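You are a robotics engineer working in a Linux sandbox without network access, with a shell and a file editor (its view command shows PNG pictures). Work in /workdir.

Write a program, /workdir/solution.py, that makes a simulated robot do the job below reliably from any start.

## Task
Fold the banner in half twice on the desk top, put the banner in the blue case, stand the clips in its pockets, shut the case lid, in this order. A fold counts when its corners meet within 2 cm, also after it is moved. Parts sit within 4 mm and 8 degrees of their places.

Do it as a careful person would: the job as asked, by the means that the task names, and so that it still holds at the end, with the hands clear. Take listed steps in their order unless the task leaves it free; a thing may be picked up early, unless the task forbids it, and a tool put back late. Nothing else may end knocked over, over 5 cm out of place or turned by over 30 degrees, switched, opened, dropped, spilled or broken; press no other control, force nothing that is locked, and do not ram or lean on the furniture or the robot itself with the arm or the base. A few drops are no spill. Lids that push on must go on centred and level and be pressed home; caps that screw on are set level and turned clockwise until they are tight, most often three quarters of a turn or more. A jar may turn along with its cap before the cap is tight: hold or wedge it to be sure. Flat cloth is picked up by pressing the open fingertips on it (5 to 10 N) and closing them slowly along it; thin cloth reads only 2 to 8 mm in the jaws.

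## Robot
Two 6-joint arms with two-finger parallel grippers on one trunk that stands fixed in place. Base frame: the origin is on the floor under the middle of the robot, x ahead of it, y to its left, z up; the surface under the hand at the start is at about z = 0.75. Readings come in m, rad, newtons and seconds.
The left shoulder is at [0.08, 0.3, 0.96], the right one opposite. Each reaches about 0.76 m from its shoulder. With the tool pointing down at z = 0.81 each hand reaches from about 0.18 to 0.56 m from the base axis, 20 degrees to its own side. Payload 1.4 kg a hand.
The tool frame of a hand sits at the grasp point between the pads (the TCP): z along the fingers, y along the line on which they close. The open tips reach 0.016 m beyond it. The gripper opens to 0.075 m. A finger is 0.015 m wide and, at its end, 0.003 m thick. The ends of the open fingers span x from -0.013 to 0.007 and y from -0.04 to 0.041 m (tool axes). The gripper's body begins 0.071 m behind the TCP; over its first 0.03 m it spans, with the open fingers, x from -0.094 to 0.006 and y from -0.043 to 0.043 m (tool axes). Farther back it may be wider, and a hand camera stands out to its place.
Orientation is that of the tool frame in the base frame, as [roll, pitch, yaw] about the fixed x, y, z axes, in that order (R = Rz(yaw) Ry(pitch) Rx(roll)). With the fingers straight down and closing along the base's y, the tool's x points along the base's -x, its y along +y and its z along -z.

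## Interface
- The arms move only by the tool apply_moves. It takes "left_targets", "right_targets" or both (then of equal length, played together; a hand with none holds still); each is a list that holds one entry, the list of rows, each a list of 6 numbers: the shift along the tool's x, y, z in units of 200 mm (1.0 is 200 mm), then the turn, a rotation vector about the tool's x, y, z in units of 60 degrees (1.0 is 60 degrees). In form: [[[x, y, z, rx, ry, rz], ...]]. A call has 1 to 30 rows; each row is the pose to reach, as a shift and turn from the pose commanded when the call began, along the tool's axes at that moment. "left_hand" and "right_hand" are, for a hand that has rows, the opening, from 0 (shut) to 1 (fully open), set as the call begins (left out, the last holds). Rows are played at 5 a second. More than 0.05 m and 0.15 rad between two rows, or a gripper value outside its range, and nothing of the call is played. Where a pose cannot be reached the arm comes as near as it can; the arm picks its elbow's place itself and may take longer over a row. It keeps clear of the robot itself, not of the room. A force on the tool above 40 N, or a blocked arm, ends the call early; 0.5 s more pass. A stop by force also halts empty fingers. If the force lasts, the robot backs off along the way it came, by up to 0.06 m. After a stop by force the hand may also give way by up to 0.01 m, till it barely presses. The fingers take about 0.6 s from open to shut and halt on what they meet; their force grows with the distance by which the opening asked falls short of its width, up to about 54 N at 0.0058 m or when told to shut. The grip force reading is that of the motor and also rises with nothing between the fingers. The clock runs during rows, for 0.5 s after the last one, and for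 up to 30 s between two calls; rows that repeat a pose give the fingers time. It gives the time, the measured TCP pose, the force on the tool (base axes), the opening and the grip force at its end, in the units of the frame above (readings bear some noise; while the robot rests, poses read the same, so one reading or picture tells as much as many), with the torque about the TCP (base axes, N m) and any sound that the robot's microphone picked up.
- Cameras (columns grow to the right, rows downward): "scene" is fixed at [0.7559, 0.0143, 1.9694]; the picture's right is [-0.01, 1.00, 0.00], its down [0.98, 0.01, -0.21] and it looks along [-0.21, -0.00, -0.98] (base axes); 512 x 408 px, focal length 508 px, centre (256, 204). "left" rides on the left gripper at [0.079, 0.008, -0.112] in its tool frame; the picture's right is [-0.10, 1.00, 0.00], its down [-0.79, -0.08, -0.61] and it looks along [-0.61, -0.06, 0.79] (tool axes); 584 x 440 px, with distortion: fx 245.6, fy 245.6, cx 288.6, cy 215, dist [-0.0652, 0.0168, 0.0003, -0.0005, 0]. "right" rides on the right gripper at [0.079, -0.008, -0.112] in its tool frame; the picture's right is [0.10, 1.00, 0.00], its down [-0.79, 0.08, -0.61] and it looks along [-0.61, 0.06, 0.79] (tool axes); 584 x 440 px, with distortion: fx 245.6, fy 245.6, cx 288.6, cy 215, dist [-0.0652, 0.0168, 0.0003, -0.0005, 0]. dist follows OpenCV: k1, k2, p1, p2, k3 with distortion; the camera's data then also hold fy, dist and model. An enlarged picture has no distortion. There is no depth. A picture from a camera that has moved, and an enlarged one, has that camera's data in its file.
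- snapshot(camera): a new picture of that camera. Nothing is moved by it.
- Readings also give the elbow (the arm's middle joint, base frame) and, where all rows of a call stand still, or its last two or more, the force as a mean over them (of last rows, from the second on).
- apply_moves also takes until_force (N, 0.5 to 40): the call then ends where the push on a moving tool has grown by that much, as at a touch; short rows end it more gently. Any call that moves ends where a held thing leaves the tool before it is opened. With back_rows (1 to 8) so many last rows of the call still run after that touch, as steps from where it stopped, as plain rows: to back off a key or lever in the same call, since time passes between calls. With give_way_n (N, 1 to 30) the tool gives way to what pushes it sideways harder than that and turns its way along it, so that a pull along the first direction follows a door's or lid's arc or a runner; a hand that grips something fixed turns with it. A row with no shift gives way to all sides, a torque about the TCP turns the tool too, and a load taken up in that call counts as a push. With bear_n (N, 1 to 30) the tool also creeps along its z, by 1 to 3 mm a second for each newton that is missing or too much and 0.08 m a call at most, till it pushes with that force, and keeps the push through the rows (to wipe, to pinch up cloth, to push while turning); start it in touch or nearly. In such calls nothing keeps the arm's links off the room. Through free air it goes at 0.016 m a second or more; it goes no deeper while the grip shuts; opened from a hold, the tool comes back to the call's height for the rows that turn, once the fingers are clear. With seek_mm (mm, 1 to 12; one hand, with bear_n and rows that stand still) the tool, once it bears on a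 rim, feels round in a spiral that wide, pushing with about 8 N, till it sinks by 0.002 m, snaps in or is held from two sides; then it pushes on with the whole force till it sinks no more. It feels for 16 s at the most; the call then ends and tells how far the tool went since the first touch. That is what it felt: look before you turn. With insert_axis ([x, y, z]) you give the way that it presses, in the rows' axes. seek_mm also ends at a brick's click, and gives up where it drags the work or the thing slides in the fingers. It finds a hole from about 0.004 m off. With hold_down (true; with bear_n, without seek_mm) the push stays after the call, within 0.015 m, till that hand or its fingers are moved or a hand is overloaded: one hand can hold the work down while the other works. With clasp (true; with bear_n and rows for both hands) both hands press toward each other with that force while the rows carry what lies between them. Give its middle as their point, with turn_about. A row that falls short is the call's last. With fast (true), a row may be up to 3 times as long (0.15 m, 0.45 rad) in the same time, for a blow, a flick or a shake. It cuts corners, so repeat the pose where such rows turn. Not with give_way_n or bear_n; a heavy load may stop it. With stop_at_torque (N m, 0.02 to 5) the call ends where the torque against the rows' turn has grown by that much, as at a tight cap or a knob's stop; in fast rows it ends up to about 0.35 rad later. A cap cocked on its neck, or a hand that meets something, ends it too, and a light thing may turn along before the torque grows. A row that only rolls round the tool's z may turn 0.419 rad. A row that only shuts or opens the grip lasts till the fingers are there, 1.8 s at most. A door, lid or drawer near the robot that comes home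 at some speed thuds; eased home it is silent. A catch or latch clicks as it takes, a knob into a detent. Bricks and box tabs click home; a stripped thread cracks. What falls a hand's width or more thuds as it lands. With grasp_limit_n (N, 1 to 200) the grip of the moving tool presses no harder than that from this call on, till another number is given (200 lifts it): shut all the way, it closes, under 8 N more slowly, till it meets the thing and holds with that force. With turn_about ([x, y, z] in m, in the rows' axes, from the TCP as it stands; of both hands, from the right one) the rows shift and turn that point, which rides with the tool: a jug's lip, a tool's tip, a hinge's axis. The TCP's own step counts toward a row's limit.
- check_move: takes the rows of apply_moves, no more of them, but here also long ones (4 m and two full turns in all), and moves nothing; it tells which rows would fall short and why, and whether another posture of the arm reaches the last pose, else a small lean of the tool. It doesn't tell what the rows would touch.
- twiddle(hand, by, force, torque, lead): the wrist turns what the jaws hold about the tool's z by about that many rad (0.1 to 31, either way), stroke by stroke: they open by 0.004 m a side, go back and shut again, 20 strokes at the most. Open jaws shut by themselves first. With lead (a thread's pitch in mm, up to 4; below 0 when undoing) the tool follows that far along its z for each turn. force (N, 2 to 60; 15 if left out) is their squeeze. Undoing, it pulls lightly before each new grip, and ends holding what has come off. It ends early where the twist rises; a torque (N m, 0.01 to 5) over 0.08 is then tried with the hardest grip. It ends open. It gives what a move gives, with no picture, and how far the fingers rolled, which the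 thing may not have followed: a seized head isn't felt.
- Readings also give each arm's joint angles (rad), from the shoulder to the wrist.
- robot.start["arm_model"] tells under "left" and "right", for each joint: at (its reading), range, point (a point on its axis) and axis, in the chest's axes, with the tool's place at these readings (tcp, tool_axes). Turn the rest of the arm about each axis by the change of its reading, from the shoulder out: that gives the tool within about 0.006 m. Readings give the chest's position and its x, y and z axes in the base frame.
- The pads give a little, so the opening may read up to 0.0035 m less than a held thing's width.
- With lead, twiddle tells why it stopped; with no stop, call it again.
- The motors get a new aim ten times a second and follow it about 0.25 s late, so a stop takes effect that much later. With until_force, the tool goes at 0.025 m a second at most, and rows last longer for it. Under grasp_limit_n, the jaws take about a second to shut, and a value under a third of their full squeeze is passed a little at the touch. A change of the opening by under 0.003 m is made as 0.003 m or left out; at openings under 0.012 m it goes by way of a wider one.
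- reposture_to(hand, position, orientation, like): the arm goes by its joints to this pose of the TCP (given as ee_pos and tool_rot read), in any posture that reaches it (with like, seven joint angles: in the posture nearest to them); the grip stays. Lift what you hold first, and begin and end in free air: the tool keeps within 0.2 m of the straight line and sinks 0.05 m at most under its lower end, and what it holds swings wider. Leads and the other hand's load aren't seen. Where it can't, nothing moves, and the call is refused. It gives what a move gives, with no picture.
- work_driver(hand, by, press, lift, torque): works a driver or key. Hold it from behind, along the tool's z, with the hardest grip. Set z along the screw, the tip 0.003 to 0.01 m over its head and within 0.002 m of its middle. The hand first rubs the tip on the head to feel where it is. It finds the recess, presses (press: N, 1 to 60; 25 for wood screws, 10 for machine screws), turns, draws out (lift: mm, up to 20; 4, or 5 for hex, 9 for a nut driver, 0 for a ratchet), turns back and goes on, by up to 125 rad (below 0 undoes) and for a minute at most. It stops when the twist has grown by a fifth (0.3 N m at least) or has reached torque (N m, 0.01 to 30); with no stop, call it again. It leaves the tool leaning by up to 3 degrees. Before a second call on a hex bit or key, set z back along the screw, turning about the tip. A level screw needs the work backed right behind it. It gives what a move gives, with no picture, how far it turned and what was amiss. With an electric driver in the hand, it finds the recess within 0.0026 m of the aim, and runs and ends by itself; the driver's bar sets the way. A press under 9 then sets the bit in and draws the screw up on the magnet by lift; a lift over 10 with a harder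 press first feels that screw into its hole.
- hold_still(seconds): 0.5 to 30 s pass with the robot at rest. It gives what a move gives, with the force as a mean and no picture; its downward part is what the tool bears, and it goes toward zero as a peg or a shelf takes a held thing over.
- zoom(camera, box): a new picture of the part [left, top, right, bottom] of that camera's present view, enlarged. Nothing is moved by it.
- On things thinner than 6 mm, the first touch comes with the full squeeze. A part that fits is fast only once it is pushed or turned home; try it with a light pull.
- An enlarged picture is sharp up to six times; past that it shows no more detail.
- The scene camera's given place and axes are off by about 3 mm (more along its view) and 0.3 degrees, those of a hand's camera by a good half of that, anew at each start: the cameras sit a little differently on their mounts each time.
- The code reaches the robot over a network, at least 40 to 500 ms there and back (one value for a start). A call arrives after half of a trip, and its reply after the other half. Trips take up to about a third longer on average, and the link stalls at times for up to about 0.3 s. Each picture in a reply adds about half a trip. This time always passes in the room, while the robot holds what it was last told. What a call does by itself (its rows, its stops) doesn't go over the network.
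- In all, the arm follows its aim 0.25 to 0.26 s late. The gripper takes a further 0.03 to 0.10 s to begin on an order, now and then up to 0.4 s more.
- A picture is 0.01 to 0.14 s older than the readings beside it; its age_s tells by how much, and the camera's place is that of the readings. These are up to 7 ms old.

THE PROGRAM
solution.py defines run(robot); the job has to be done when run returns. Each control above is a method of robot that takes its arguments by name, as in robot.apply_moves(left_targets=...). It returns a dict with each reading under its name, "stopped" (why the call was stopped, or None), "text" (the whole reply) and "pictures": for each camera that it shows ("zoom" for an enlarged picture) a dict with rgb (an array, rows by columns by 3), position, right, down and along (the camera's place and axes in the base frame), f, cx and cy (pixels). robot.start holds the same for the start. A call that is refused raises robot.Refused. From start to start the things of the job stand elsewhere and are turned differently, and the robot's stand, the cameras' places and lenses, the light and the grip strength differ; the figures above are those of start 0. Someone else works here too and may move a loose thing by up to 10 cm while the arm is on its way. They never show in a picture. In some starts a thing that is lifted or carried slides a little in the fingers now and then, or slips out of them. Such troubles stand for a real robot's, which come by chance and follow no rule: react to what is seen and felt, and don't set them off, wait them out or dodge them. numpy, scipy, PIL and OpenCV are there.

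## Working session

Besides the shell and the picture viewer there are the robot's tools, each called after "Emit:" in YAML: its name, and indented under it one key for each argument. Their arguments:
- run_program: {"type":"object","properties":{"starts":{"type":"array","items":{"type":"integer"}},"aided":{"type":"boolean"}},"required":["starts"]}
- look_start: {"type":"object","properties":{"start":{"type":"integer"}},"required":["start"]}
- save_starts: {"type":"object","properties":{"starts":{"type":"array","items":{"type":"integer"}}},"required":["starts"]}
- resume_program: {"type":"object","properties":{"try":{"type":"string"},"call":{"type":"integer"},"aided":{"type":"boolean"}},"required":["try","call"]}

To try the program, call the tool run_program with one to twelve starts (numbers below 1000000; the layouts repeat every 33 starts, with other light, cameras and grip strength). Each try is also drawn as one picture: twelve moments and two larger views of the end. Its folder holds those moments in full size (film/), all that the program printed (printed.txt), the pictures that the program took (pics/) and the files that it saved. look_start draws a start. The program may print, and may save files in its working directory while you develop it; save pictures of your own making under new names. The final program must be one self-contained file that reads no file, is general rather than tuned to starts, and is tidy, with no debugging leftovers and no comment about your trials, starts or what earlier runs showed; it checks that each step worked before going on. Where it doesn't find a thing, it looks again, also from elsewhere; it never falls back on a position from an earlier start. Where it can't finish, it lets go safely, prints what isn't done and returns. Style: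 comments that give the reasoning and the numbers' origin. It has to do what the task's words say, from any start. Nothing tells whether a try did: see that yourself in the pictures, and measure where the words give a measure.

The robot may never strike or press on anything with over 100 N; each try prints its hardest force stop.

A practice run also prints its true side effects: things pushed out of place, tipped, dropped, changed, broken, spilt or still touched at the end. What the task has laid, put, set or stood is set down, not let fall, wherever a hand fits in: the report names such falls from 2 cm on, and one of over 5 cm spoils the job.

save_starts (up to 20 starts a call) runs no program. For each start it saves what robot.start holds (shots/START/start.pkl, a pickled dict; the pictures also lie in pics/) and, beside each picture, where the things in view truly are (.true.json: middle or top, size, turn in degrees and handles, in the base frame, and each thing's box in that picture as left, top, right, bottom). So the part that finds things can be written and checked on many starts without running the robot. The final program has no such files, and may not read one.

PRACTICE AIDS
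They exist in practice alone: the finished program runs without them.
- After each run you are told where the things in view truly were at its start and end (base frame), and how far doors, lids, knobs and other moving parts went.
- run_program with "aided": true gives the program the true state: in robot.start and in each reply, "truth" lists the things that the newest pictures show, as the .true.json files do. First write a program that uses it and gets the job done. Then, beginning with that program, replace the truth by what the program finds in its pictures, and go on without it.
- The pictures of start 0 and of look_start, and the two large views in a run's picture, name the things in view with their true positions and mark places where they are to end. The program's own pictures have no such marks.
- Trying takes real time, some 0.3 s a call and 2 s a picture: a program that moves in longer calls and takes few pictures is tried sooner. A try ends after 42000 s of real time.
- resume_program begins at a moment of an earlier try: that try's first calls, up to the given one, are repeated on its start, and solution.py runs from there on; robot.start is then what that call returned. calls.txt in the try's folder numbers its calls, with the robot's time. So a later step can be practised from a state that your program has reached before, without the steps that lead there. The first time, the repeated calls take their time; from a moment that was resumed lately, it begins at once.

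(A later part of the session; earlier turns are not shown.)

```bash
cd /workdir; grep -n "log(\|dbg_" src/*.py
```

```text
src/10_motion.py:361:            log('REFUSED', refusal)
src/20_pictures.py:53:    logs = np.log(cv2.GaussianBlur(rgb.astype(np.float32), (0, 0), 0.6) + 6)
src/30_bannerview.py:159:        log('sheet', mm(self.origin), round(self.slant, 2), 'w', mm(self.width), 'd', mm(self.depths), 'ext', mm(self.extent), 'corners', [(mm(c.lack), round(np.degrees(c.angle))) for c in self.near], 'A', round(view.area, 3))
src/35_clipview.py:88:    log('  seated', pocket, (off[:2] * 1000).round(1), round(np.degrees(off[2])), round(match, 2))
src/40_eyes.py:94:        log('case', mm(case.place), np.degrees([case.yaw, case.lid]).round(1), round(match, 2))
src/40_eyes.py:116:        log('  case from hand', mm(change[:3]), np.degrees(change[3:]).round(1), round(match, 2))
src/40_eyes.py:146:        dbg_near(view, hand)
src/40_eyes.py:154:        log('clips', [(mm(c.place), round(np.degrees(c.yaw)), round(c.match, 2)) for c in clips])
src/40_eyes.py:177:        log('clips at case', filled, 'veiled', veiled, [(mm(self.case.local(at(c.place, 0))[:2] - [POCKET_X, 0]), round(np.degrees(c.yaw)), round(c.match, 2)) for c in astray])
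src/45_calibration.py:70:        log('cal scene', (change[:3]*1000).round(1), np.degrees(change[3:]).round(2), round(found, 2))
src/45_calibration.py:84:            log('cal', hand, (change[:3]*1000).round(1), np.degrees(change[3:]+guess[3:]).round(2), round(found, 2))
src/45_calibration.py:96:        log('cal clips', len(clips), (change[:3]*1000).round(1), np.degrees(change[3:]).round(2), round(found, 2))
src/48_crew.py:67:        log('TIGHT ROUTE', hand, mm([room(pose) for pose in [start] + best]))
src/48_crew.py:75:            log('BEND ELBOW', hand, arms.elbow(hand))
src/50_cloth.py:188:        dbg_view(view, self)
src/50_cloth.py:224:        dbg_pinch(self, pinches, 'press')
src/50_cloth.py:231:        dbg_pinch(self, pinches, 'shut')
src/50_cloth.py:238:        dbg_pinch(self, [pinch], 'up')
src/50_cloth.py:262:            dbg_nip(self, empty, 'risen')
src/50_cloth.py:264:            dbg_nip(self, empty, 'nipped')
src/55_spread.py:35:        log('DRAW HEAP', mm(place), len(choices))
src/55_spread.py:82:            dbg_view(view, self)
src/55_spread.py:97:        log('trailing', hand[0], 'exp', mm(expected.place), 'off', mm(tip.place - expected.place), 'from holder', mm(norm(tip.place - other[0][:2])), round(unlikeness(tip), 1))
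src/55_spread.py:120:        dbg_hung(self, 'single', holder)
src/55_spread.py:145:        log('taut', mm(self.span() - 0.008)); dbg_hung(self, 'taut')
src/55_spread.py:187:        log('lane', mm(lane.origin), round(lane.slant, 2), 'cost', round(cost, 1))
src/55_spread.py:200:        dbg_hung(self, 'shaken')
src/55_spread.py:219:        dbg_view(view, self); log('upper', hand, 'striped', striped, round(view.printed(lane, (0.13, 0.3), (-0.08, 0.08)), 2))
src/55_spread.py:277:        log('UNFOLD', bool(pinches))
src/55_spread.py:302:            sheet = self.measure(); dbg_sheet(self, sheet)
src/55_spread.py:311:            log('ROUND', 'turn' if pinches else 'diagonal', smooth if pinches else folded, 'front' if sheet.shows_front() else 'back')
src/60_fold.py:86:        dbg_halves(self, 'still', stations[0][0])
src/60_fold.py:98:        log('plan', best and ([(mm(p.tip.place), round(np.degrees(p.yaw)), p.tilt) for p in best[0]], mm(best[2].origin)), round(least, 1))
src/60_fold.py:104:            dbg_halves(self, 'down', lane)
src/60_fold.py:109:        dbg_fold(self, 1, strip, LONG, SHORT / 2, STRIP_APART)
src/60_fold.py:182:            dbg_ridge(self, edge, strip, widths)
src/60_fold.py:198:        dbg_fold(self, 1, strip, LONG, SHORT / 2, STRIP_APART); log('FLATTENED', mm(strip.widths()), mm(strip.apart(LONG, SHORT / 2)))
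src/60_fold.py:209:        dbg_hover(self, hand); log('   hover', hand[0], mm(arms.pose(hand)[0] - arms.aim[hand][0]))
src/60_fold.py:233:        dbg_hover(self, hand)
src/60_fold.py:243:            dbg_hover(self, hand); log('   risen', mm(astride.height), mm(arms.pose(hand)[0] - arms.aim[hand][0]))
src/60_fold.py:249:            dbg_hover(self, hand); log('   shut', mm(arms.pose(hand)[0] - arms.aim[hand][0]), arms.gap(hand))
src/60_fold.py:252:            dbg_keel(self, 'miss', astride.ridge)
src/60_fold.py:280:        dbg_hover(self, 'right'); dbg_spread(self, 'opened', lane)
src/60_fold.py:293:        dbg_view(view, self); dbg_spread(self, 'FOLD2 ' + mm(width) + ' tail ' + mm(aheads.min() - lane.origin @ lane.ahead), lane)
src/60_fold.py:304:        log('plan', mm(right.ridge.point(right.ahead)), [(round(float(k.tilt), 2), round(float(k.lean), 2)) for k in (left, right)], lane and (mm(lane.origin), round(float(lane.slant), 2)), round(cost, 1))
src/60_fold.py:306:            dbg_halves(self, 'down', lane)
src/65_stow.py:33:            dbg_hover(self, 'right'); dbg_spread(self, 'inside', Lane(self.case.place, 0))
src/65_stow.py:48:        dbg_view(view, self)
src/65_stow.py:54:        log('STOWED x', mm([outline[:, 0].min(), outline[:, 0].max()]), 'y', mm([outline[:, 1].min(), outline[:, 1].max()]), 'rim', mm(np.abs(at_rim).max(0)))
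src/65_stow.py:55:        dbg_fold(self, 3, packet, SHORT / 2, LONG / 2, most_apart); dbg_stowed(self)
src/70_clips.py:104:        log('sight', hand[0], mm(seen.place - clip.place), round(np.degrees(seen.yaw)), 'foot', mm(seen.foot), round(seen.match, 2))
src/70_clips.py:129:        log('pick', hand[0], mm(seen.place), 'yaw', round(np.degrees(hold.yaw)), 'tilt', round(hold.tilt, 1), 'twist', round(hold.twist, 1), 'off', mm(arms.pose(hand)[0] - hold.pose(seen.place, hold.yaw, seen.foot)[0]))
src/70_clips.py:132:        log('gap', arms.gap(hand))
src/70_clips.py:150:        log('put', hand[0], mm(place), 'off', mm(arms.pose(hand)[0] - hold.pose(place, yaw, hold.high)[0]), arms.state[hand + '_force'])
src/70_clips.py:207:        log('  seat', (seat[:3] * 1000).round(1), np.degrees(seat[3:]).round(1), round(match, 2), 'off', mm(view.foot((point, axes))))
src/70_clips.py:208:        dbg_pocket(self, pocket)
src/70_clips.py:243:            log('  in', mm(view.foot(arms.pose("right"))), arms.state['right_force'])
src/70_clips.py:254:        dbg_pocket(self, pocket)
src/80_lid.py:39:        log('tab', mm(sides), mm(end))
src/80_lid.py:56:        dbg_lid(self, 'at tab', shift)
src/80_lid.py:66:            dbg_lid(self, 'down', shift)
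src/80_lid.py:78:            log('lid press', mm(depth), mm(arms.pose("right")[0] - spot), arms.state['right_force'], arms.clicks)
```

```bash
cd /workdir; ls runs | sed 's/_.*//' | sort | uniq -c | tail -22; for d in $(ls -d runs/04[4-9]* runs/05*); do f=$d/log.txt; [ -f $f ] && echo "$d $(head -1 $f | cut -d']' -f1) $(tail -1 $f | cut -d']' -f1)"; done | awk '{printf "%s %s %s; ", $1,$2,$3; if (NR%3==0) print ""}' | cut -c1-220
```

```text
      1 033
      1 034
      1 035
      1 036
      1 037
      1 038
      1 039
      1 040
      1 041
      1 042
      1 043
      1 044
      1 045
     12 046
      1 047
     12 048
      1 049
      1 050
     12 051
     12 053
     12 054
     12 055
runs/044_start7 [0|1 [431.1|1558; runs/045_start7 [0|1 [489.4|2146; runs/046_start0 [1.9|11 [797.3|5938; 
runs/046_start1 [2.0|7 [799.5|6496; runs/046_start11 [1.8|7 [798.7|6795; runs/046_start13 [1.9|12 [796.8|7348; 
runs/046_start16 [2.0|8 [794.3|6243; runs/046_start2 [2.1|13 [799.3|7107; runs/046_start22 [1.8|10 [799.5|6821; 
runs/046_start24 [1.9|7 [357.1|2688; runs/046_start26 [2.0|9 [799.8|5716; runs/046_start4 [1.8|9 [799.8|7117; 
runs/046_start5 [2.1|9 [798.6|5499; runs/046_start6 [1.9|11 [796.5|6975; runs/047_start2 [5.2|20 [63.3|179; 
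runs/048_start35 [2.1|8 [1097.4|8510; runs/048_start42 [1.8|11 [1099.4|7986; runs/048_start43 [1.8|10 [1097.5|8114; 
runs/048_start44 [1.8|9 [1099.9|8969; runs/048_start45 [1.8|8 [1098.7|8489; runs/048_start46 [1.8|9 [1099.4|8544; 
runs/048_start48 [1.9|10 [1096.7|9308; runs/048_start50 [1.8|9 [1099.2|8857; runs/048_start53 [2.0|10 [1097.5|8829; 
runs/048_start57 [2.0|9 [1098.9|8344; runs/048_start58 [1.8|8 [1099.4|8797; runs/048_start62 [1.8|7 [1079.1|7245; 
runs/049_start7 [0|2400 ; runs/050_start7 [0|1 [414.4|1522; runs/051_start66 [2.0|9 [795.9|6435; 
runs/051_start68 [1.8|8 [794.2|5485; runs/051_start70 [1.9|8 [799.9|5673; runs/051_start73 [2.0|11 [800.0|6663; 
runs/051_start76 [2.0|10 [799.6|5967; runs/051_start79 [2.2|10 [796.3|6656; runs/051_start81 [1.8|8 [799.3|6747; 
runs/051_start82 [1.8|10 [663.2|4418; runs/051_start86 [1.8|9 [797.7|6218; runs/051_start88 [2.0|9 [799.1|5004; 
runs/051_start90 [2.1|11 [799.0|5629; runs/051_start93 [1.9|8 [797.5|5575; runs/053_start101 [2.0|8 [765.4|5632; 
runs/053_start102 [1.9|8 [515.2|3133; runs/053_start103 [1.8|9 [1064.3|7004; runs/053_start105 [2.1|9 [1299.1|9234; 
runs/053_start108 [2.1|8 [1096.2|7273; runs/053_start111 [2.0|8 [1297.6|8592; runs/053_start112 [2.1|9 [1298.2|9395; 
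runs/053_start115 [2.0|11 [1298.3|8702; runs/053_start119 [1.8|8 [1295.3|9566; runs/053_start121 [2.2|11 [1087.7|5762; 
runs/053_start123 [1.8|9 [1297.2|9488; runs/053_start99 [2.1|10 [1297.2|9206; runs/054_start134 [1.8|7 [1298.0|9763; 
runs/054_start135 [2.0|9 [1296.9|10304; runs/054_start138 [2.0|8 [787.9|5104; runs/054_start139 [1.9|10 [1298.9|11225; 
runs/054_start142 [1.8|8 [1300.0|9871; runs/054_start145 [1.9|8 [1299.8|9789; runs/054_start147 [2.1|7 [1057.1|2800; 
runs/054_start148 [1.8|9 [1297.7|10503; runs/054_start149 [1.9|9 [1296.5|10394; runs/054_start156 [1.8|8 [908.0|6331; 
runs/054_start157 [2.1|10 [1289.4|10135; runs/054_start158 [1.8|8 [1098.3|7478; runs/055_start167 [1.8|7 [759.4|5780; 
runs/055_start168 [1.8|8 [756.7|5727; runs/055_start169 [2.0|10 [757.5|4689; runs/055_start171 [2.1|10 [758.6|6018; 
runs/055_start175 [1.8|8 [760.0|6176; runs/055_start178 [1.8|8 [758.9|6005; runs/055_start180 [1.9|8 [755.1|5570; 
runs/055_start181 [1.8|10 [755.6|5964; runs/055_start182 [1.9|7 [759.4|5959; runs/055_start189 [1.9|9 [759.9|4875; 
runs/055_start190 [1.9|8 [757.4|5864; runs/055_start191 [1.9|8 [758.2|6033; 
```

```bash
cd /workdir; cat src/55_spread.py src/65_stow.py src/90_run.py
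```

```text
# ---------------------------------------------------------------------------------------------
# Spreading the banner out
# ---------------------------------------------------------------------------------------------

DIAGONAL = np.hypot(LONG, SHORT)
GRIP_INSET = 0.02  # a pinched corner is held about this far in
DROPS = {LONG: SHORT - GRIP_INSET, DIAGONAL: LONG * SHORT / DIAGONAL}
APEX_ASIDE = (LONG**2 - SHORT**2) / (2 * DIAGONAL)  # of the free corners from the diagonal's middle
PLEAT_HEIGHT = 0.017  # of the cloth that stands between the fingers
HEM = 0.042  # a pleat this far behind a corner leaves the corner itself free
PATIENCE = 1800  # seconds after which the banner is given up; spreading and folding it once take about 400
BEAM_X, BEAM_HEIGHT = 0.163, 0.125  # the front of the beam that carries the arms, and how far over the desk a hand clears it


def length_held(span):
    """Which of the banner's lengths is taken to lie between hands that have it taut this far apart."""
    return DIAGONAL if span > LONG - 0.01 else LONG


class Spreader(ClothHands):
    """Opens the heap out: by a corner, then by the diagonal, then by a long side.

    Each time the banner is hung and laid down again, the part that hung lowest trails behind, smooth and easy to take.
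    """

    def __init__(self, arms, eyes):
        super().__init__(arms, eyes)
        self.tried = []
        self.front_outside = None  # which way round the banner has been folded before, if it has

    def draw_heap_from(self, place, view):
        """Pinch the heap from above near a place, lift that part and set it down farther off along the desk."""
        inward, way = unit(view.middle - place), [0, np.sign(view.middle[1] - place[1]), 0]
        choices = self.pinch_choices("left", Tip.side(place + 0.045 * inward, inward), ON_TIP)
        log('DRAW HEAP', mm(place), len(choices))
        if choices and self.pinch(choices[0]):
            point, axes = choices[0].pose(0, shut=1)
            self.arms.go("left", *((point + np.multiply(way, off) + [0, 0, rise], axes) for off, rise in ((0.01, 0.07), (0.1, 0.07), (0.1, 0.025))))
        self.let_go()

    def take_any(self, view):
        """Pinch the tip that is most like a corner. Returns the hand that holds it, or None."""
        def unlikeness(tip):
            return tip.angle - 5 * norm(tip.place - view.middle)

        tips = sorted(view.tips, key=unlikeness)[:4] + [view.tip_toward([-1, side]) for side in (-1, 0, 1)]
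        choices = [choice for tip, hand in product(tips, HANDS) for choice in self.pinch_choices(hand, tip, ON_HEAP)[:1]]
        # A tip that has been tried in vain gives way to another.
        pinch = min(choices, default=None, key=lambda choice: unlikeness(choice.tip) + 0.3 * choice.cost + 0.3 * (choice.hand == "right")
                    + sum(norm(choice.tip.place - place) < 0.03 for place in self.tried))
        if pinch is None:
            raise Trouble("the banner is out of reach")
        self.tried.append(pinch.tip.place)
        return pinch.hand if self.pinch(pinch) else None

    def take_upper(self, view):
        """Pinch the folded banner from above, till the fingers have its upper layer alone. Returns the hand, or None.

        Taken at a tip, it would be held by all layers and stay folded however it hangs.
        """
        room = ndimage.distance_transform_edt(view.mask)
        places, tried = view.chart.points[room > 0.7 * room.max()][::10, :2], [view.middle]
        for thickest in (TWO_LAYERS, TWO_LAYERS, FULL_GAP):
            tried.append(max(places, key=lambda place: min(norm(place - other) for other in tried)))
            # The first fold's crease lies on the far side; a finger that slid away from it would draw the lower layer along.
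            tip = Tip.side(tried[-1] - [ON_TIP / 2, 0], heading(0))
            pinch = min((choice for hand in HANDS for choice in self.pinch_choices(hand, tip, ON_TIP)[:1]),
                        key=lambda choice: choice.cost + 0.3 * (choice.hand == "right"), default=None)
            if pinch and self.pinch(pinch) and self.arms.gap(pinch.hand) < thickest:
                return pinch.hand
            self.let_go()
        return None

    def take_trailing(self, hand, expected, most_unlike):
        """Pinch the corner that trails about there, while the other hand keeps its hold. Returns whether that worked."""
        other = self.arms.aim[OTHER[hand]]

        def unlikeness(tip):
            return 10 * norm(tip.place - expected.place) + abs(wrap(bearing(tip.inward) - bearing(expected.inward))) + max(tip.angle - 1.7, 0)

        def tip_in(view):
            dbg_view(view, self)
            tips = view.tips + [view.tip_toward(-expected.inward)] if view.found else []
            return min((tip for tip in tips if view.seen[tip.index] and unlikeness(tip) < most_unlike), key=unlikeness, default=None)

        self.park([hand])
        tip = tip_in(self.eyes.banner())
        if tip is None:
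            # The arm that holds may hide it from the scene camera.
            above = at(np.maximum(expected.place - [0.03, 0], [0.29, -1]), 0.2)
            hovers = [upright(hand, above, outward(hand, above) + twist) for twist in (0, 0.4, -0.4, 0.8, -0.8)]
            hover = max(hovers, key=lambda pose: round(min(between_arms({hand: pose, OTHER[hand]: other}), 2 * ARM_ROOM), 2))
            if not self.travel({hand: hover}, {hand: FULL_GAP}, 0.12, wait=2):
                tip = tip_in(self.eyes.banner_near(hand, expected.place, LAYER, 0.22))
        if tip is None:
            return False
        log('trailing', hand[0], 'exp', mm(expected.place), 'off', mm(tip.place - expected.place), 'from holder', mm(norm(tip.place - other[0][:2])), round(unlikeness(tip), 1))
        choices = [choice for choice in self.pinch_choices(hand, tip, ON_TIP)[:40] if all(
            between_arms({hand: choice.pose(rise), OTHER[hand]: other}) > ARM_ROOM for rise in (0, 0.1))]
        return bool(choices) and self.pinch(choices[0])

    def take_tail(self, holder):
        """Hung by any point, the banner's lowest point is a corner: lay that down sideways for the other hand to take."""
        arms, way = self.arms, np.array([0.0, SIDE[holder]])
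        # Clear of the case, and where one hand can hold it high and the other reach it.
        beside = self.case.place[1]
        y = max(beside + 0.19, -0.13) if holder == "left" else np.clip(beside + 0.4, 0.03, 0.22)
        place = np.array([max(self.edge + 0.12, 0.36), y])

        def station(point, height, lean=0.0):
            # Leaning the way it goes, the hand leaves room over the tail.
            axes = turn(np.append(across(way), 0) * lean) @ tool(outward(holder, point))
            return fingertips_at(holder, at(point, height), axes)

        midway = (fingertips(arms.aim[holder])[:2] + place + 0.1 * way) / 2
        if arms.go(holder, station(midway, 0.3), station(place, 0.53), speed=0.3, wait=2):
            return False
        if not self.shake({holder: np.append(SWING * way, -0.03)}):
            return False
        dbg_hung(self, 'single', holder)
        path = [station(place + along * way, height, lean) for along, height, lean in ((0.1, 0.42, 0), (0.26, 0.28, 0.3), (0.38, 0.2, 0.6))]
        if arms.go(holder, *path, speed=0.3) or not self.holds(holder):
            return False
        return self.take_trailing(OTHER[holder], Tip.square(place + 0.04 * way, way), 3.2)

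    @property
    def overhang(self):
        """How far before the desk's edge the banner is let down."""
        return min((self.edge - BEAM_X) * 0.6, 0.05)

    def hanging_lane(self):
        """Where the banner can hang and be shaken clear of the case and of the robot."""
        return Lane([max(self.edge + 0.07, 0.31), max(self.case.place[1] + 0.39, 0.0)], 0.0)

    def stretch(self, grasp):
        """Lift the banner with both hands and draw it taut. Returns the grasp as it is then, or None."""
        lane, height = self.hanging_lane(), grasp.drop + 0.06
        if not self.hang(grasp, lane, -HANG_BACK, height):
            return None
        # The arms are soft: where the hands no longer follow, the cloth is taut.
        while grasp.span < DIAGONAL and grasp.span - self.span() < 0.022:
            grasp = grasp.spanning(grasp.span + 0.025)
            if not self.carry([grasp.poses(lane, -HANG_BACK, height)], 0.1):
                return None
        log('taut', mm(self.span() - 0.008)); dbg_hung(self, 'taut')
        return grasp.spanning(self.span() - 0.008)

    def stretch_corners(self, span):
        """The same for hands that hold a corner each and start this far apart."""
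        aim = self.arms.aim
        slant = self.hands_lane().slant
        # Hands that point nearly along their arms take least room; a twisted grip does no harm at this stage.
        yaws = {hand: outward(hand, point) + wrap(yaw_of(axes) - outward(hand, point)) for hand, (point, axes) in aim.items()}
        axes = {hand: tool(np.clip(yaws[hand] - slant + 0.4 * SIDE[hand], -0.7, 0.7) - 0.4 * SIDE[hand]) for hand in HANDS}
        grasp = self.stretch(Grasp(axes, {hand: SIDE[hand] * span / 2 for hand in HANDS}, DROPS[LONG]))
        if grasp and length_held(grasp.span) == DIAGONAL:
            # So far apart, the right hand comes down beside the lid; turned like this, its body leaves that 3 cm of room.
            axes["right"] = tool(max(yaw_of(axes["right"]), 0.9))
        return grasp and Grasp(axes, grasp.lefts, DROPS[length_held(grasp.span)])

    def leave_to(self, holder):
        """The other hand lets go of the hanging banner."""
        self.arms.grip({OTHER[holder]: 0.05})
        self.park([OTHER[holder]])

    def take_diagonal(self, holder):
        """Each hand in turn takes the lowest corner, till the two hold opposite ones. Returns the grasp, or None."""
        # Good holds on the diagonal measured 0.46 to 0.49 m; in the end a worse one will do.
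        for least in (0.45, 0.44, 0.41, 0.0):
            grasp = self.take_tail(holder) and self.stretch_corners(0.33)
            if not grasp or grasp.span > least:
                return grasp
            holder = OTHER[holder]
            self.leave_to(holder)

    @lru_cache(None)
    def ease_when_flat(self, x, y, ahead):
        """What it costs to take the banner this far behind its near edge, which is laid to (x, y) or comes to lie a little beyond."""
        lanes = Lane([x, y], 0.0), Lane([x + 0.02, y + 0.01], 0.07)
        return np.mean([pinching_cost(self.best_pair([lane.sides(ahead, LONG)], ON_FLAT, PLEAT)) for lane in lanes])

    def plan_lay(self, grasp, next_pinches):
        """The best lane in which to lay the banner down, away from the robot, to be pinched next at these depths."""
        widths = (LONG, LONG) if length_held(grasp.span) == LONG else (0, grasp.span)
        lane, cost = self.best_lane(grasp, self.lanes(widths, grasp.drop, [0.0], (0.035, 0.06, 0.085)), lambda lane: [(lane, grasp.drop, 0.012)],
                                    lambda lane: sum(self.ease_when_flat(*lane.origin, ahead) for ahead in next_pinches))
        log('lane', mm(lane.origin), round(lane.slant, 2), 'cost', round(cost, 1))
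        return lane

    def lay(self, grasp, next_pinches):
        """Shake the banner and lay it down. Returns the lane, or None.

        Its lower edge goes down between the robot and the desk and is drawn up over the desk's edge,
        which opens corners that are bent under.
        """
        lane, drop = self.plan_lay(grasp, next_pinches), grasp.drop
        aloft = Lane([self.hanging_lane().origin[0], lane.origin[1]], 0.0)
        if not (self.carry([grasp.poses(aloft, -HANG_BACK, drop + 0.07)]) and self.shake_out(aloft)):
            return None
        dbg_hung(self, 'shaken')
        brink = self.edge - lane.origin[0]
        gap = brink - self.overhang
        stations = [(gap, drop - 0.08), (brink + 0.05, drop - 0.11), (0.6 * drop, 0.07), (drop - 0.035, 0.03), (drop, 0.012)]
        laid = (self.carry([grasp.poses(lane, gap, drop + 0.04)], 0.12, wait=5)
                and self.carry([grasp.poses(lane, *station) for station in stations], [0.12, 0.12, 0.15, 0.12, 0.08]))
        return lane if laid else None

    def upper_corner(self, lane):
        """For the banner laid down by its diagonal: the hand on whose side the upper layer's free corner lies, and about where.

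        Only one face is printed, with a stripe along each short side, so just one of the two layers shows a stripe:
        the upper one if the middle, where they overlap, shows print too.
        """
        view = self.eyes.banner()
        if view.found:
            lane = Lane(lane.point(lane.local(view.line - lane.origin)[:, 0].min()), lane.slant)
        striped = max(HANDS, key=lambda hand: view.printed(lane, (0, 0.1), sorted([0.02 * SIDE[hand], 0.25 * SIDE[hand]])))
        hand = striped if view.printed(lane, (0.13, 0.3), (-0.08, 0.08)) > PRINTED else OTHER[striped]
        dbg_view(view, self); log('upper', hand, 'striped', striped, round(view.printed(lane, (0.13, 0.3), (-0.08, 0.08)), 2))
        return hand, Tip.square(lane.point(0.015, SIDE[hand] * APEX_ASIDE), lane.ahead)

    def open_out(self, holder):
        """Lift what a hand has pinched and lay it down by a long side. A hand that took the lower layer's corner would twist it."""
        grasp = holder and self.take_diagonal(holder)
        for _ in range(3):
            by_side = grasp and length_held(grasp.span) == LONG
            lane = grasp and self.lay(grasp, [HEM] if by_side else [])
            if not lane:
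                break
            if by_side:
                self.release(dict.fromkeys(HANDS, 0.6 * lane.ahead), 0.05)
                break
            taker, corner = self.upper_corner(lane)
            self.release({taker: 0.6 * lane.ahead}, 0.05)
            grasp = self.take_trailing(taker, corner, 2.4) and self.stretch_corners(0.27)
            if grasp and grasp.span < SHORT + 0.01:
                self.leave_to(OTHER[taker])
                grasp = self.take_diagonal(OTHER[taker])
        self.let_go()

    def turn_over(self, pinches):
        """Lay the banner down anew by the pleats behind its near corners, so that its far edge trails and is drawn flat.

        A pinched corner stays creased; these are only turned up in a hem, which falls open when it next hangs.
        """
        grasp = self.stretch(Grasp.of(pinches, SHORT - HEM - PLEAT_HEIGHT))
        lane = grasp and self.lay(grasp, [HEM, SHORT / 2])
        if lane:
            self.release(dict.fromkeys(HANDS, lane.ahead), 0.04)
        self.let_go()
        return bool(lane)

    def measure(self, slant=0.0):
        """The banner as a sheet, from a picture that it fills."""
        line = self.look().line
        low, high = line.min(0) - 0.03, line.max(0) + 0.03
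        return Sheet(BannerView(self.eyes.desk(low, high), low, high), slant)

    @staticmethod
    def is_open(sheet):
        """Whether the banner lies in one layer but for its edges, with a long side toward the robot."""
        return (sheet.view.area > 0.55 * LONG * SHORT and -0.06 < sheet.width - LONG < 0.02
                and all(55 < np.degrees(corner.angle) < 130 for corner in sheet.near))

    @staticmethod
    def is_smooth(sheet, most_lack):
        """Whether its near edge has its whole length and two whole corners."""
        return sheet.width > LONG - 0.012 and all(corner.lack < most_lack and 80 < np.degrees(corner.angle) < 103 for corner in sheet.near)

    def unfold(self):
        """If the banner lies as a strip, take its upper layer by two pleats and turn it over. Returns whether that was done."""
        strip = self.measure()
        is_strip = abs(strip.width - LONG) < 0.07 and np.abs(strip.depths - SHORT / 2).max() < 0.04
        # The fingers keep off the sides, where the lower layer may stick out.
        tips = [Tip.side(tip.place + 0.01 * tip.inward, tip.inward) for tip in strip.on_sides(HEM)] if is_strip else []
        pinches = tips and self.best_pair([tips], ON_FLAT, PLEAT)
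        log('UNFOLD', bool(pinches))
        if not pinches:
            return False
        for p in pinches:
            # The far finger stays where it is: it would draw the lower layer along by the crease.
            p.sweep = 0.65 * ON_FLAT * strip.ahead
        self.pleat(pinches)
        holders = [hand for hand in HANDS if PINCHED < self.arms.gap(hand) < TWO_LAYERS]
        if len(holders) == 2:
            return self.turn_over(pinches)
        if holders:
            self.leave_to(holders[0])
            self.open_out(holders[0])
        self.let_go()
        return False

    def spread(self, make_room, folded):
        """Returns the sheet once both long edges in turn have lain smooth toward the robot.

        A corner that is turned in on top outlasts all turns, but the first fold draws it over the desk's edge.
        So after three turns a smooth near edge will do.
        """
        turns, smooth, self.tried = 0, folded and self.unfold(), []
        while self.arms.state["time"] < PATIENCE:
            make_room(self.draw_heap_from)
            sheet = self.measure(); dbg_sheet(self, sheet)
            # Blur takes up to 5 mm off a whole corner; one that is turned in lacks 11 mm or more.
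            was_smooth, smooth = smooth, self.is_open(sheet) and self.is_smooth(sheet, 0.007 + 0.001 * turns)
            # A fold leaves its crease: with the other face up, that is a valley just where a pleat has to rise.
            right_way_up = self.front_outside in (None, sheet.shows_front()) or turns > 4
            # A deeper hem would reach the middle, where the fingers pinch next.
            if smooth and (was_smooth or turns > 2) and right_way_up and sheet.depths.min() > SHORT - HEM - 0.02:
                return sheet
            pinches = (turns < 6 or smooth and turns < 9) and self.is_open(sheet) and self.best_pair([sheet.on_sides(HEM)], ON_FLAT, PLEAT)
            log('ROUND', 'turn' if pinches else 'diagonal', smooth if pinches else folded, 'front' if sheet.shows_front() else 'back')
            if pinches:
                turned = self.pleat(pinches) and self.turn_over(pinches)
                turns, smooth, folded = turns + 1, smooth and turned, False
                self.let_go()
            else:
                self.open_out((self.take_upper if folded else self.take_any)(self.look()))
                # Should it not lie open now, the other way of taking it up is tried.
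                turns, smooth, folded = 0, False, not folded
        raise Trouble("the banner would not lie or fold neatly")
# ---------------------------------------------------------------------------------------------
# Putting the banner in the case
# ---------------------------------------------------------------------------------------------

STOW_HEIGHT = 0.108
TAIL = 0.18  # how much of the packet trails behind the fingers
TAIL_Y = 0.097  # where the packet's corners come to lie: it is 0.21 m long, in a case of 0.25 m


class Stower(Folder):
    """Takes the packet by the middle of its crease, all layers together, and draws it into the case."""

    def way_in(self, grip):
        """Poses that draw the packet over the wall and down to the floor.

        The hand stays high till the tail has dropped off the rim: lower, the tail would stand up against the wall and flip over.
        It keeps the tilt of its grip, as a tilt would steer the cloth aside.
        """
        case = self.case
        axes = yawed(case.yaw) @ turn([0.2, 0, 0]) @ tool(0, grip.tilt)
        start, rest = case.local(fingertips(grip.pose(0)))[1], TAIL_Y - TAIL
        stations = [(max(start - 0.06, 0.18), 0.075), (0.14, STOW_HEIGHT), (CASE_INSIDE - 0.92 * TAIL, STOW_HEIGHT),
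                    (rest + 0.01, 0.06), (rest, 0.028), (rest, CASE_FLOOR + 0.012)]
        return [(case.point([BAY_X, y, height]) - TIP * axes[:, 2], axes) for y, height in stations]

    def draw_in(self, grip):
        if not self.eyes.check_case(self.case):
            self.eyes.find_case(self.eyes.scene())
        grip.height -= 0.003
        # If need be the outer layer will do, as the inner one lies within it all the way.
        self.shut_on(grip)
        if self.holds("right") and not self.arms.go("right", *self.way_in(grip), speed=[0.1] * 2 + [0.06] * 4) and self.holds("right"):
            dbg_hover(self, 'right'); dbg_spread(self, 'inside', Lane(self.case.place, 0))
            self.release({"right": -0.4 * across(heading(self.case.yaw))}, 0.04)

    def look_at_case(self, *heights):
        """The banner in the case and beside it as if it lay at each of these heights, with its outline in the case's frame."""
        self.park()
        self.locate_case()
        low, high = self.case.place - 0.16, self.case.place + [0.16, 0.28]
        camera = self.eyes.desk(low, high)
        views = [BannerView(camera, low, high, height) for height in heights]
        return [(view, (view.line - self.case.place) @ yawed(self.case.yaw)[:2, :2]) for view in views]

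    def is_stowed(self):
        """Whether the banner lies within the rim and clear of the pockets, with its layers still on one another."""
        (view, outline), (_, at_rim) = self.look_at_case(CASE_FLOOR + LAYER, CASE_RIM)
        dbg_view(view, self)
        if not view.found:
            return False
        packet = Sheet(view, self.case.yaw - np.pi / 2)
        # When there is no time for another attempt, a doubtful fold is better than none.
        most_apart = PACKET_APART if self.arms.state["time"] < PATIENCE - 200 else 2 * PACKET_APART
        log('STOWED x', mm([outline[:, 0].min(), outline[:, 0].max()]), 'y', mm([outline[:, 1].min(), outline[:, 1].max()]), 'rim', mm(np.abs(at_rim).max(0)))
        dbg_fold(self, 3, packet, SHORT / 2, LONG / 2, most_apart); dbg_stowed(self)
        return (outline[:, 0].min() > DIVIDER_X[0] - 0.006 and np.abs(at_rim).max() < CASE_HALF + 0.004
                and packet.is_neat(SHORT / 2, LONG / 2, most_apart, hidden=1))

    def take_out(self):
        """Lift the banner back onto the desk if any of it is in the case. Returns whether it was."""
        for attempt in range(4):
            [(view, outline)] = self.look_at_case(CASE_FLOOR + LAYER)
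            if np.abs(outline).max(1).min(initial=1) > CASE_HALF + 0.01:
                return attempt > 0
            # The hand fits in the middle of the bay, and beside the case.
            x, y, _ = np.moveaxis(self.case.local(view.chart.points), -1, 0)
            free = (abs(x - 0.015) < 0.05) & (abs(y) < 0.06) | (abs(x) < 0.08) & (y > CASE_HALF + 0.07)
            depth = ndimage.distance_transform_edt(view.mask) * free
            place, ahead = view.chart.points[np.unravel_index(depth.argmax(), depth.shape)][:2], heading(self.case.yaw)
            tip = Tip.side(place - PLEAT_INSET * ahead, ahead)
            if depth.max() > 0 and self.pinch(Pinch("right", tip, self.case.yaw, 0.3, ON_TIP)):
                # High enough for the banner to hang clear of the walls, should it fall open.
                self.arms.go("right", *(upright("right", at(place + [-0.05, aside], 0.45), self.case.yaw) for aside in (0, 0.3)))
            self.let_go()
        raise Trouble("the banner lies badly in the case and would not come out")

    def stow(self, grip):
        """Returns whether the packet is in the case. If it is not, the banner is on the desk."""
        self.draw_in(grip)
        if not self.holds("right") and self.is_stowed():
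            return True
        self.let_go()
        self.take_out()
        return False

    def pack(self, make_room):
        """Spread, fold twice and stow. Whichever of these goes wrong, the banner is spread out anew."""
        folded = False
        while True:
            sheet = self.spread(make_room, folded)
            self.locate_case()
            strip = self.fold_once(sheet)
            grip = strip and self.fold_again(strip)
            if grip and self.stow(grip):
                return
            folded = not grip
# ---------------------------------------------------------------------------------------------
# The job
# ---------------------------------------------------------------------------------------------


def get_ready(crew):
    """Clear the scene camera's view, find the case, and learn from it how far off arms and cameras are."""
    arms = crew.arms
    arms.follow({hand: [raised(arms.aim[hand], 0.04), PARKED[hand]] for hand in HANDS}, 0.4)
    crew.locate_case()
    calibrate(crew.eyes)


def run(robot):
    arms = Arms(robot)
    eyes = Eyes(robot, arms)
    cloth, clips, lid = Stower(arms, eyes), ClipHands(arms, eyes), LidHand(arms, eyes)
    steps = [("find the case", lambda: get_ready(cloth)),
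             ("fold the banner twice and put it in the case", lambda: cloth.pack(clips.clear_lane)),
             ("stand the clips in the pockets", clips.stand_clips),
             ("shut the lid", lid.shut_lid)]
    for number, (_, step) in enumerate(steps):
        try:
            step()
        except (Trouble, robot.Refused) as trouble:
            print(f"Stopped, as {trouble}. Not done: " + "; ".join(name for name, _ in steps[number:]) + ".")
            with suppress(Trouble, robot.Refused):
                if eyes.case:
                    cloth.let_go()
            return
    print("The banner is folded and in the case, the clips stand in the pockets, and the lid is shut.")
```

```bash
cd /workdir; cat src/60_fold.py
```

```text
# ---------------------------------------------------------------------------------------------
# Folding
# ---------------------------------------------------------------------------------------------

OVERDRAW = 0.03  # the folded banner is drawn on by this much while it is laid down, which pulls it straight
CREASE, OPEN_SIDE = 0, 1  # the strip's far and near edge
# For the pleats there: how far inside the edge the fingers' middle keeps, and their opening and stroke on flat cloth.
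# At the crease they have to take both layers and not the upper one alone; at the open side they stand clear of a broad hump.
CROSS_PLEATS = {CREASE: (0.009, ON_FLAT, GATHERED), OPEN_SIDE: (0.018, 0.068, 0.034)}
# Drawn away by the pleat at the crease, the halves lag and close in at the open side by about as much.
RIDGE_PULL = 0.007
# Gathered at the open side: with less than the first, the hump there is so broad that the fingers would stand on its flanks;
# from the second on it stands by itself, and pushed together any further it would lean and get a flat top.
STEEP, STANDING = 0.025, 0.033
RIDGE_OPENING = 0.04  # allows for the errors of camera and arm
RIDGE_FOOT = 0.028  # the ridge takes up three bends of the banner, 63 mm, of which some 35 mm are gathered
RIDGE_INSETS = {"left": 0.012, "right": 0.018}  # of the hands' places from the ridge's ends
SLIDING_GAP = 0.018  # loose round the packet's crease, yet too narrow for it to fall over
LEANS = np.arange(0, 0.76, 0.15)
# Of the 2 cm by which corners may lie apart, so much may show after the first fold and after both.
STRIP_APART, PACKET_APART = 0.01, 0.016


class Astride:
    """A way for a hand to stand astride a ridge of the cloth, this far along the ridge's lane.

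    Two hands on one ridge are so near each other that they have to tilt apart along it and to lean to their own sides.
    """

    def __init__(self, hand, ridge, ahead, opening, tilt, lean):
        self.hand, self.ridge, self.ahead, self.opening, self.tilt, self.lean = hand, ridge, ahead, opening, tilt, lean
        self.axes = yawed(ridge.slant) @ turn([-SIDE[hand] * lean, 0, 0]) @ tool(0, tilt)
        # Where the right hand leans, its higher finger may pass over the inner layer.
        self.cost = (8 if hand == "right" else 1) * lean + 0.4 * abs(tilt)
        self.floor, self.height = 0.0, NIP_HEIGHT  # of the flat cloth as this hand feels it, and of the fingertips

    def leaning(self, more):
        return Astride(self.hand, self.ridge, self.ahead, self.opening, self.tilt, self.lean + more)

    def pose(self, height, shut=0.0, back=0.0):
        """The pose with the lowest corner of the fingertips this far above the desk, once they have shut by that share."""
        corner = (1 - shut) * self.opening / 2 * abs(self.axes[2, 1]) + 0.007 * abs(self.axes[2, 0])
        return at(self.ridge.point(self.ahead - back), height + corner) - TIP * self.axes[:, 2], self.axes


class Folder(Spreader):
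    """Each fold: pinch a pleat at both ends of its line and lift it, so that the halves hang down alike, then lay them down.

    The corners are never gripped: they hang free and trail side by side.
    """

    def drawing_up(self, grasp, lane):
        """Stations that let the hanging halves down before the desk's edge, draw them up over it and round into a lane.

        Set down on the desk's top instead, the lower half's edge would often be tucked under.
        """
        drop, inside = grasp.drop, np.sign(lane.slant) * (grasp.span / 2 + PLEAT_INSET)
        pivot = lane.point(-OVERDRAW, inside)
        slants = np.linspace(0, lane.slant, 1 + int(np.ceil(abs(lane.slant) / 0.3)))
        arc = [Lane(pivot - inside * across(heading(slant)), slant) for slant in slants]
        brink = self.edge - arc[0].origin[0]
        # Where the gap before the desk is narrow, the hands lean away from the robot's beam and stay above it.
        lean = 10 * max(0.0, BEAM_X + 0.045 - self.edge + self.overhang)
        over = [(brink - self.overhang, drop + 0.04, lean), (brink - self.overhang, max(drop - 0.04, BEAM_HEIGHT if lean else 0), lean),
                (brink - 0.3 * self.overhang, drop - 0.04, lean), (brink + 0.3 * drop, drop - 0.045)]
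        # The heights follow the curve in which a dragged cloth hangs.
        down = [(0.82 * drop - OVERDRAW / 2, 0.42 * drop), (drop - 0.012, 0.025), (drop, 0.012)]
        return ([(arc[0], *station) for station in over] + [(way, 0.58 * drop, 0.68 * drop) for way in arc]
                + [(lane, *station) for station in down])

    def best_fold_lane(self, grasp, lanes, onward, least=np.inf):
        def hardest(lane):
            stations = self.drawing_up(grasp, lane)
            return stations[-1], stations[-3], stations[-4]

        return self.best_lane(grasp, lanes, hardest, onward, least)

    def lay_folded(self, grasp, lane):
        """Lift the pleat that both hands hold and lay the halves down in the lane. Returns whether they held on."""
        arms, stations = self.arms, self.drawing_up(grasp, lane)
        # Up on the spot at first, so that neither half is rolled over on the desk.
        spot = self.hands_lane()
        if not (self.hang(grasp, Lane(spot.origin, 0.3 * spot.slant), 0, 0.8 * grasp.drop, 0.12)
                and self.hang(grasp, *stations[0][:3]) and self.carry([arms.aim], wait=5)):
            return False
        dbg_halves(self, 'still', stations[0][0])
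        return self.carry([grasp.poses(*station) for station in stations[1:]], 0.1)

    def fold_once(self, sheet):
        """Long side onto long side. Returns the strip if the corners meet, else None."""
        best, least = None, np.inf
        lanes = self.lanes((LONG, LONG), SHORT / 2, [0.0], (0.035, 0.06, 0.09, 0.12))
        for pinches in islice(self.pairs(sheet.on_sides(SHORT / 2), ON_FLAT, PLEAT), 8):
            grasp = Grasp.of(pinches, SHORT / 2 - PLEAT_HEIGHT)
            lane, cost = self.best_fold_lane(grasp, lanes, self.ease_of_folding_again, least - pinching_cost(pinches))
            if lane:
                best, least = (pinches, grasp, lane), cost + pinching_cost(pinches)
        log('plan', best and ([(mm(p.tip.place), round(np.degrees(p.yaw)), p.tilt) for p in best[0]], mm(best[2].origin)), round(least, 1))
        if best is None:
            return None
        pinches, grasp, lane = best
        laid = self.pleat(pinches) and self.lay_folded(grasp, lane)
        if laid:
            dbg_halves(self, 'down', lane)
            self.release(dict.fromkeys(HANDS, lane.ahead), 0.04)
            self.front_outside = sheet.shows_front()
        self.let_go()
        strip = laid and self.measure()
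        dbg_fold(self, 1, strip, LONG, SHORT / 2, STRIP_APART)
        return strip if strip and strip.is_neat(LONG, SHORT / 2, STRIP_APART) else None

    def ways_astride(self, hand, ridge, ahead, opening, tilts, leans):
        """Those that the arm can make, best first."""
        def is_possible(pose):
            return (joint_room(hand, *pose) > 0.08 and off_trunk(hand, pose) > TRUNK_ROOM and off_desk(hand, pose) > 0.008
                    and self.case.clearance(hand, pose, walls=False) > 0.03)

        ways = [Astride(hand, ridge, ahead, opening, tilt, lean) for tilt, lean in product(tilts, leans)]
        return sorted((way for way in ways if is_possible(way.pose(NIP_HEIGHT, 1)) and is_possible(way.pose(0.035))), key=lambda way: way.cost)

    def cross_pleat(self, middle, depth, edge, gathered=0.0):
        """The left hand's best pinch at an edge of a strip with this midline, where so much is gathered already; or None."""
        inset, opening, stroke = CROSS_PLEATS[edge]
        gathered = np.clip(gathered, 0, stroke - 0.004)
        tip = middle.ends(depth)[edge]
        tip.place = tip.place + (inset - PLEAT_INSET) * tip.inward
        pinch = next((p for p in self.pinch_choices("left", tip, max(opening - gathered, 0.038), MIDDLE) if abs(p.yaw) < 1), None)
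        if pinch:
            pinch.stroke = stroke - gathered
        return pinch

    def ridge_grips(self, ridge, depth):
        """The right and the left hand's best ways to take the two ends of a ridge, or None."""
        # The right hand's camera shows the ridge's near end this much to the left of the outline's middle.
        top = Lane(ridge.point(0, 0.006), ridge.slant)
        rights = [(right, arm_spheres("right", right.pose(NIP_HEIGHT, 1)))
                  for right in self.ways_astride("right", top, RIDGE_INSETS["right"], RIDGE_OPENING, LEANS, LEANS[:5])]
        lefts = [(left, [arm_spheres("left", left.pose(*stage)) for stage in ((NIP_HEIGHT, 1), (0.03, 0), (0.09, 0))])
                 for left in self.ways_astride("left", ridge, depth - RIDGE_INSETS["left"], RIDGE_OPENING, (-0.3, -0.15, 0, 0.15), LEANS)]
        pairs = [(right, left) for (right, holding), (left, coming) in product(rights, lefts)
                 if all(between_spheres(holding, stage) > ARM_ROOM for stage in coming)]
        return min(pairs, key=pinching_cost, default=None)

    @lru_cache(None)
    def ease_of_folding_again(self, lane):
        """What it costs to raise a ridge and to take it, where the strip comes to lie within a centimetre of a lane."""
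        costs = []
        for off in (-0.01, 0.01):
            middle = Lane(lane.origin + off, 0.0)
            pleats = [self.cross_pleat(middle, SHORT / 2, edge) for edge in CROSS_PLEATS]
            grips = all(pleats) and self.ridge_grips(middle, SHORT / 2)
            costs.append(pinching_cost(grips and (*pleats, *grips)))
        return np.mean(costs)

    def raise_ridge(self, strip, widths):
        """Raise a ridge of both layers right across a strip that had these widths. Returns the strip as it is then, or None.

        A pleat at the crease draws the halves in, which leaves a hump of both layers at the open side; it is taken twice if
        that is too low. A pleat there then makes the hump steep. Pushed together without fingers beside it, it would get a flat top.
        """
        for edge in (CREASE, CREASE, OPEN_SIDE):
            gathered = widths - strip.widths()
            if edge == CREASE and gathered[OPEN_SIDE] > STEEP:
                continue
            middle, depth = strip.midline()
            pleat = self.cross_pleat(middle, depth, edge, gathered[edge])
            if pleat and edge == OPEN_SIDE and gathered[edge] > STANDING:
                astride = Astride("left", middle, (pleat.anchor - middle.origin) @ middle.ahead, RIDGE_OPENING, pleat.tilt, 0)
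                held = self.lower_astride(astride) and self.iron(astride) and self.shut_on(astride)
            else:
                held = pleat and self.pleat([pleat])
            whole = held and (edge == CREASE or self.arms.gap("left") > TWO_LAYERS)
            if held and edge == CREASE:
                # A hand that is tilted outward has pulled already as it pressed, and a second pull need only make up what is lacking.
                pull = min(RIDGE_PULL * max(0.0, 1 - pleat.tilt / 0.5), 0.7 * (STEEP + 0.005 - gathered[OPEN_SIDE]))
                point, axes = self.arms.aim["left"]
                self.arms.go("left", (point + np.append(pull * strip.ahead, 0), axes), speed=0.05, despite=(LOST,))
            if held:
                self.release({"left": np.zeros(2)}, 0.04)
            self.let_go()
            strip = whole and self.measure()
            dbg_ridge(self, edge, strip, widths)
            if not strip:
                return None
        # The outline shows whether the lower layer has come along, and whether the ridge is a double one.
        gathered = widths - strip.widths()
        return strip if gathered[OPEN_SIDE] > STEEP and gathered.max() < 0.05 else None

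    def flatten(self):
        """Draw a ridge out again by sliding the strip's ends apart. Returns the strip if its corners still meet, else None."""
        strip = self.measure()
        tips = [Tip.side(tip.place + 0.03 * tip.inward, tip.inward) for tip in strip.on_sides(0.065)]
        presses = strip.widths().min() < LONG - 0.014 and self.best_pair([tips], FULL_GAP, PLEAT)
        if presses and self.hover(presses) and not self.press(presses):
            # The soft arms lag by half of this while the fingers slide.
            self.arms.follow({p.hand: [p.pose(-p.depth, p.shift + 0.05 * SIDE[p.hand] * strip.left)] for p in presses}, 0.05, wait=2)
        strip = self.measure()
        dbg_fold(self, 1, strip, LONG, SHORT / 2, STRIP_APART); log('FLATTENED', mm(strip.widths()), mm(strip.apart(LONG, SHORT / 2)))
        return strip if strip.is_neat(LONG, SHORT / 2, PACKET_APART) and strip.widths().min() > LONG - 0.025 else None

    def lower_astride(self, astride):
        """Bring the open fingers down on both sides of the ridge till they feel the desk. Returns whether they got there."""
        arms, hand = self.arms, astride.hand
        if self.travel({hand: astride.pose(0.035)}, {hand: astride.opening}, 0.11, wait=1):
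            if hand == "left":
                self.make_way()
            return False
        arms.settle([hand], 0.003, 2)
        dbg_hover(self, hand); log('   hover', hand[0], mm(arms.pose(hand)[0] - arms.aim[hand][0]))
        # The desk is felt for, as the hand's height is known to no better than a centimetre.
        lags = []
        for height in np.arange(0.014, -0.03, -0.005):
            if arms.go(hand, astride.pose(height), speed=0.1):
                return False
            lags.append(arms.pose(hand)[0][2] - arms.aim[hand][0][2])
            if lags[-1] > 0.007 + np.clip(min(lags), 0, 0.004):
                break
        astride.floor = height + lags[-1]
        astride.height = astride.floor + NIP_HEIGHT
        return True

    def take_ridge(self, astride):
        """Shut the fingers on the ridge just above the flat cloth: pressing, they would slide the upper layer over the lower."""
        return self.lower_astride(astride) and self.shut_on(astride)

    def iron(self, astride):
        """Bring the fingers down close beside a hump, whose flat top then rises to a peak. Returns whether they got there."""
        arms, hand = self.arms, astride.hand
        above, below = (astride.pose(astride.floor + height, 1 - RIDGE_FOOT / astride.opening) for height in (0.013, -0.005))
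        arms.go(hand, above, speed=0.06)
        arms.settle([hand], 0.002, 2)
        arms.grip({hand: RIDGE_FOOT}, grasp_limit_n=30, despite=(LOST,))
        dbg_hover(self, hand)
        astride.opening, astride.height = RIDGE_FOOT, astride.height - LAYER
        return not arms.go(hand, below, speed=0.04, wait=1, despite=FALSE_ALARMS + (LOST,))

    def shut_on(self, astride):
        """Returns whether the fingers have the ridge between them."""
        arms, hand = self.arms, astride.hand
        for _ in range(2):
            arms.go(hand, astride.pose(astride.height), gap=astride.opening, speed=0.05)
            arms.settle([hand], 0.0015, 3)
            dbg_hover(self, hand); log('   risen', mm(astride.height), mm(arms.pose(hand)[0] - arms.aim[hand][0]))
            for shut in np.linspace(0, 1, 1 + int(np.ceil(astride.opening / 0.021)))[1:]:
                arms.play({hand: [astride.pose(astride.height, shut)]}, {hand: (1 - shut) * astride.opening}, wait=int(shut == 1),
                          grasp_limit_n=30, despite=(LOST,))
                if shut < 1:
                    arms.settle([hand], 0.0025, 2)
            dbg_hover(self, hand); log('   shut', mm(arms.pose(hand)[0] - arms.aim[hand][0]), arms.gap(hand))
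            if self.holds(hand, PINCHED):
                return arms.gap(hand) < WEDGED
            dbg_keel(self, 'miss', astride.ridge)
            astride.height -= 0.004
        return False

    def crease_grip(self, grasp, lane):
        """The right hand's best way to stand astride the middle of the packet's crease, tilted to pass the lid; or None."""
        crease = Lane(lane.point(grasp.drop, grasp.lefts["right"] - RIDGE_INSETS["right"]), lane.slant + np.pi / 2)
        return next(iter(self.ways_astride("right", crease, SHORT / 4, SLIDING_GAP, LEANS[3:], LEANS[:4])), None)

    def ease_of_stowing(self, grasp, lane):
        """What it costs to take the packet by its crease and to steer it into the case, where it lies in a lane."""
        grip = self.crease_grip(grasp, lane)
        aside = lane.point(grasp.drop)[0] - self.case.place[0] - BAY_X
        # Farther out, the left arm is stretched low over the right wrist, and the robot may reckon them too near each other.
        beyond = max(lane.origin[0] - 0.41, 0)
        return grip.cost + 2 * abs(lane.slant + np.pi / 2) + 5 * abs(aside) + 20 * beyond if grip else np.inf

    def slide_along(self, grip, lane):
        """Let go of the packet, the right hand staying astride its crease and moving to the middle. Returns whether it got there.

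        The crease then still stands upright and can be taken with all its layers. Once it has fallen over, any pinch shifts them.
        """
        arms = self.arms
        self.release({"left": lane.ahead}, 0.04)
        self.park(["left"])
        start = grip.pose(grip.height, back=grip.ahead - RIDGE_INSETS["right"])
        arms.go("right", start, speed=0.06)
        arms.grip({"right": SLIDING_GAP}, wait=2, despite=FALSE_ALARMS + (LOST,))
        dbg_hover(self, 'right'); dbg_spread(self, 'opened', lane)
        arms.go("right", grip.pose(grip.height), speed=0.04, wait=2)
        return norm(arms.pose("right")[0] - grip.pose(grip.height)[0]) < 0.025

    def lies_square(self, lane):
        """Whether the packet's trailing end, which the hand leaves in view, is little wider or longer than one layer."""
        low, high = lane.origin - 0.17, lane.origin + 0.17
        view = BannerView(self.eyes.desk(low, high), low, high)
        if not view.found:
            return False
        aheads = view.line @ lane.ahead
        end = view.line[aheads < aheads.min() + 0.08]
        width = min(np.ptp(end @ across(heading(lane.slant + off))) for off in np.arange(-0.2, 0.21, 0.02))
        dbg_view(view, self); dbg_spread(self, 'FOLD2 ' + mm(width) + ' tail ' + mm(aheads.min() - lane.origin @ lane.ahead), lane)
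        # Halves that are alike end a centimetre or so ahead of the lane's start.
        return width < SHORT / 2 + PACKET_APART and aheads.min() > lane.origin @ lane.ahead - 0.008

    def lay_packet(self, right, left):
        """Lay the strip down folded by the ridge that the hands hold. Returns the right hand's stance at the crease, or None."""
        tilt = max(right.tilt, 0.45)
        axes = {"left": tool(np.pi / 2, min(left.tilt, tilt - 0.75)), "right": tool(np.pi / 2, tilt)}
        grasp = Grasp(axes, dict.fromkeys(HANDS, 0.0), LONG / 2 - PLEAT_HEIGHT).spanning(left.ahead - right.ahead)
        lanes = self.lanes((SHORT / 2, SHORT / 2), LONG / 2, np.arange(-1.5, -0.5, 0.15), (0.04, 0.07, 0.1))
        lane, cost = self.best_fold_lane(grasp, lanes, lambda lane: self.ease_of_stowing(grasp, lane))
        log('plan', mm(right.ridge.point(right.ahead)), [(round(float(k.tilt), 2), round(float(k.lean), 2)) for k in (left, right)], lane and (mm(lane.origin), round(float(lane.slant), 2)), round(cost, 1))
        if lane and self.lay_folded(grasp, lane):
            dbg_halves(self, 'down', lane)
            grip = self.crease_grip(grasp, lane)
            grip.height = right.floor + NIP_HEIGHT - LAYER / 2
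            if self.slide_along(grip, lane) and self.lies_square(lane):
                return grip
        self.let_go()
        return None

    def fold_again(self, strip):
        """One end of the strip onto the other. If the corners meet, returns the right hand's stance at the crease, else None.

        From above, the fingers would catch only the upper layer at the open side. So the pleat is begun at the crease,
        where the layers are one, and stands right across before the hands take it.
        """
        widths = strip.widths()
        for _ in range(3):
            ridged = self.raise_ridge(strip, widths)
            grips = ridged and self.ridge_grips(*ridged.midline())
            # A grip on both layers read 2.4 mm or more.
            taken = grips and self.take_ridge(grips[0]) and self.arms.gap("right") > 0.0023
            # The robot may reckon the left elbow nearer to the right wrist than it is, and hold it back.
            if taken and any(map(self.take_ridge, [grips[1], grips[1].leaning(0.2)])):
                return self.lay_packet(*grips)
            self.let_go()
            strip = self.arms.state["time"] < PATIENCE and self.flatten()
            if not strip:
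                break
        return None
```

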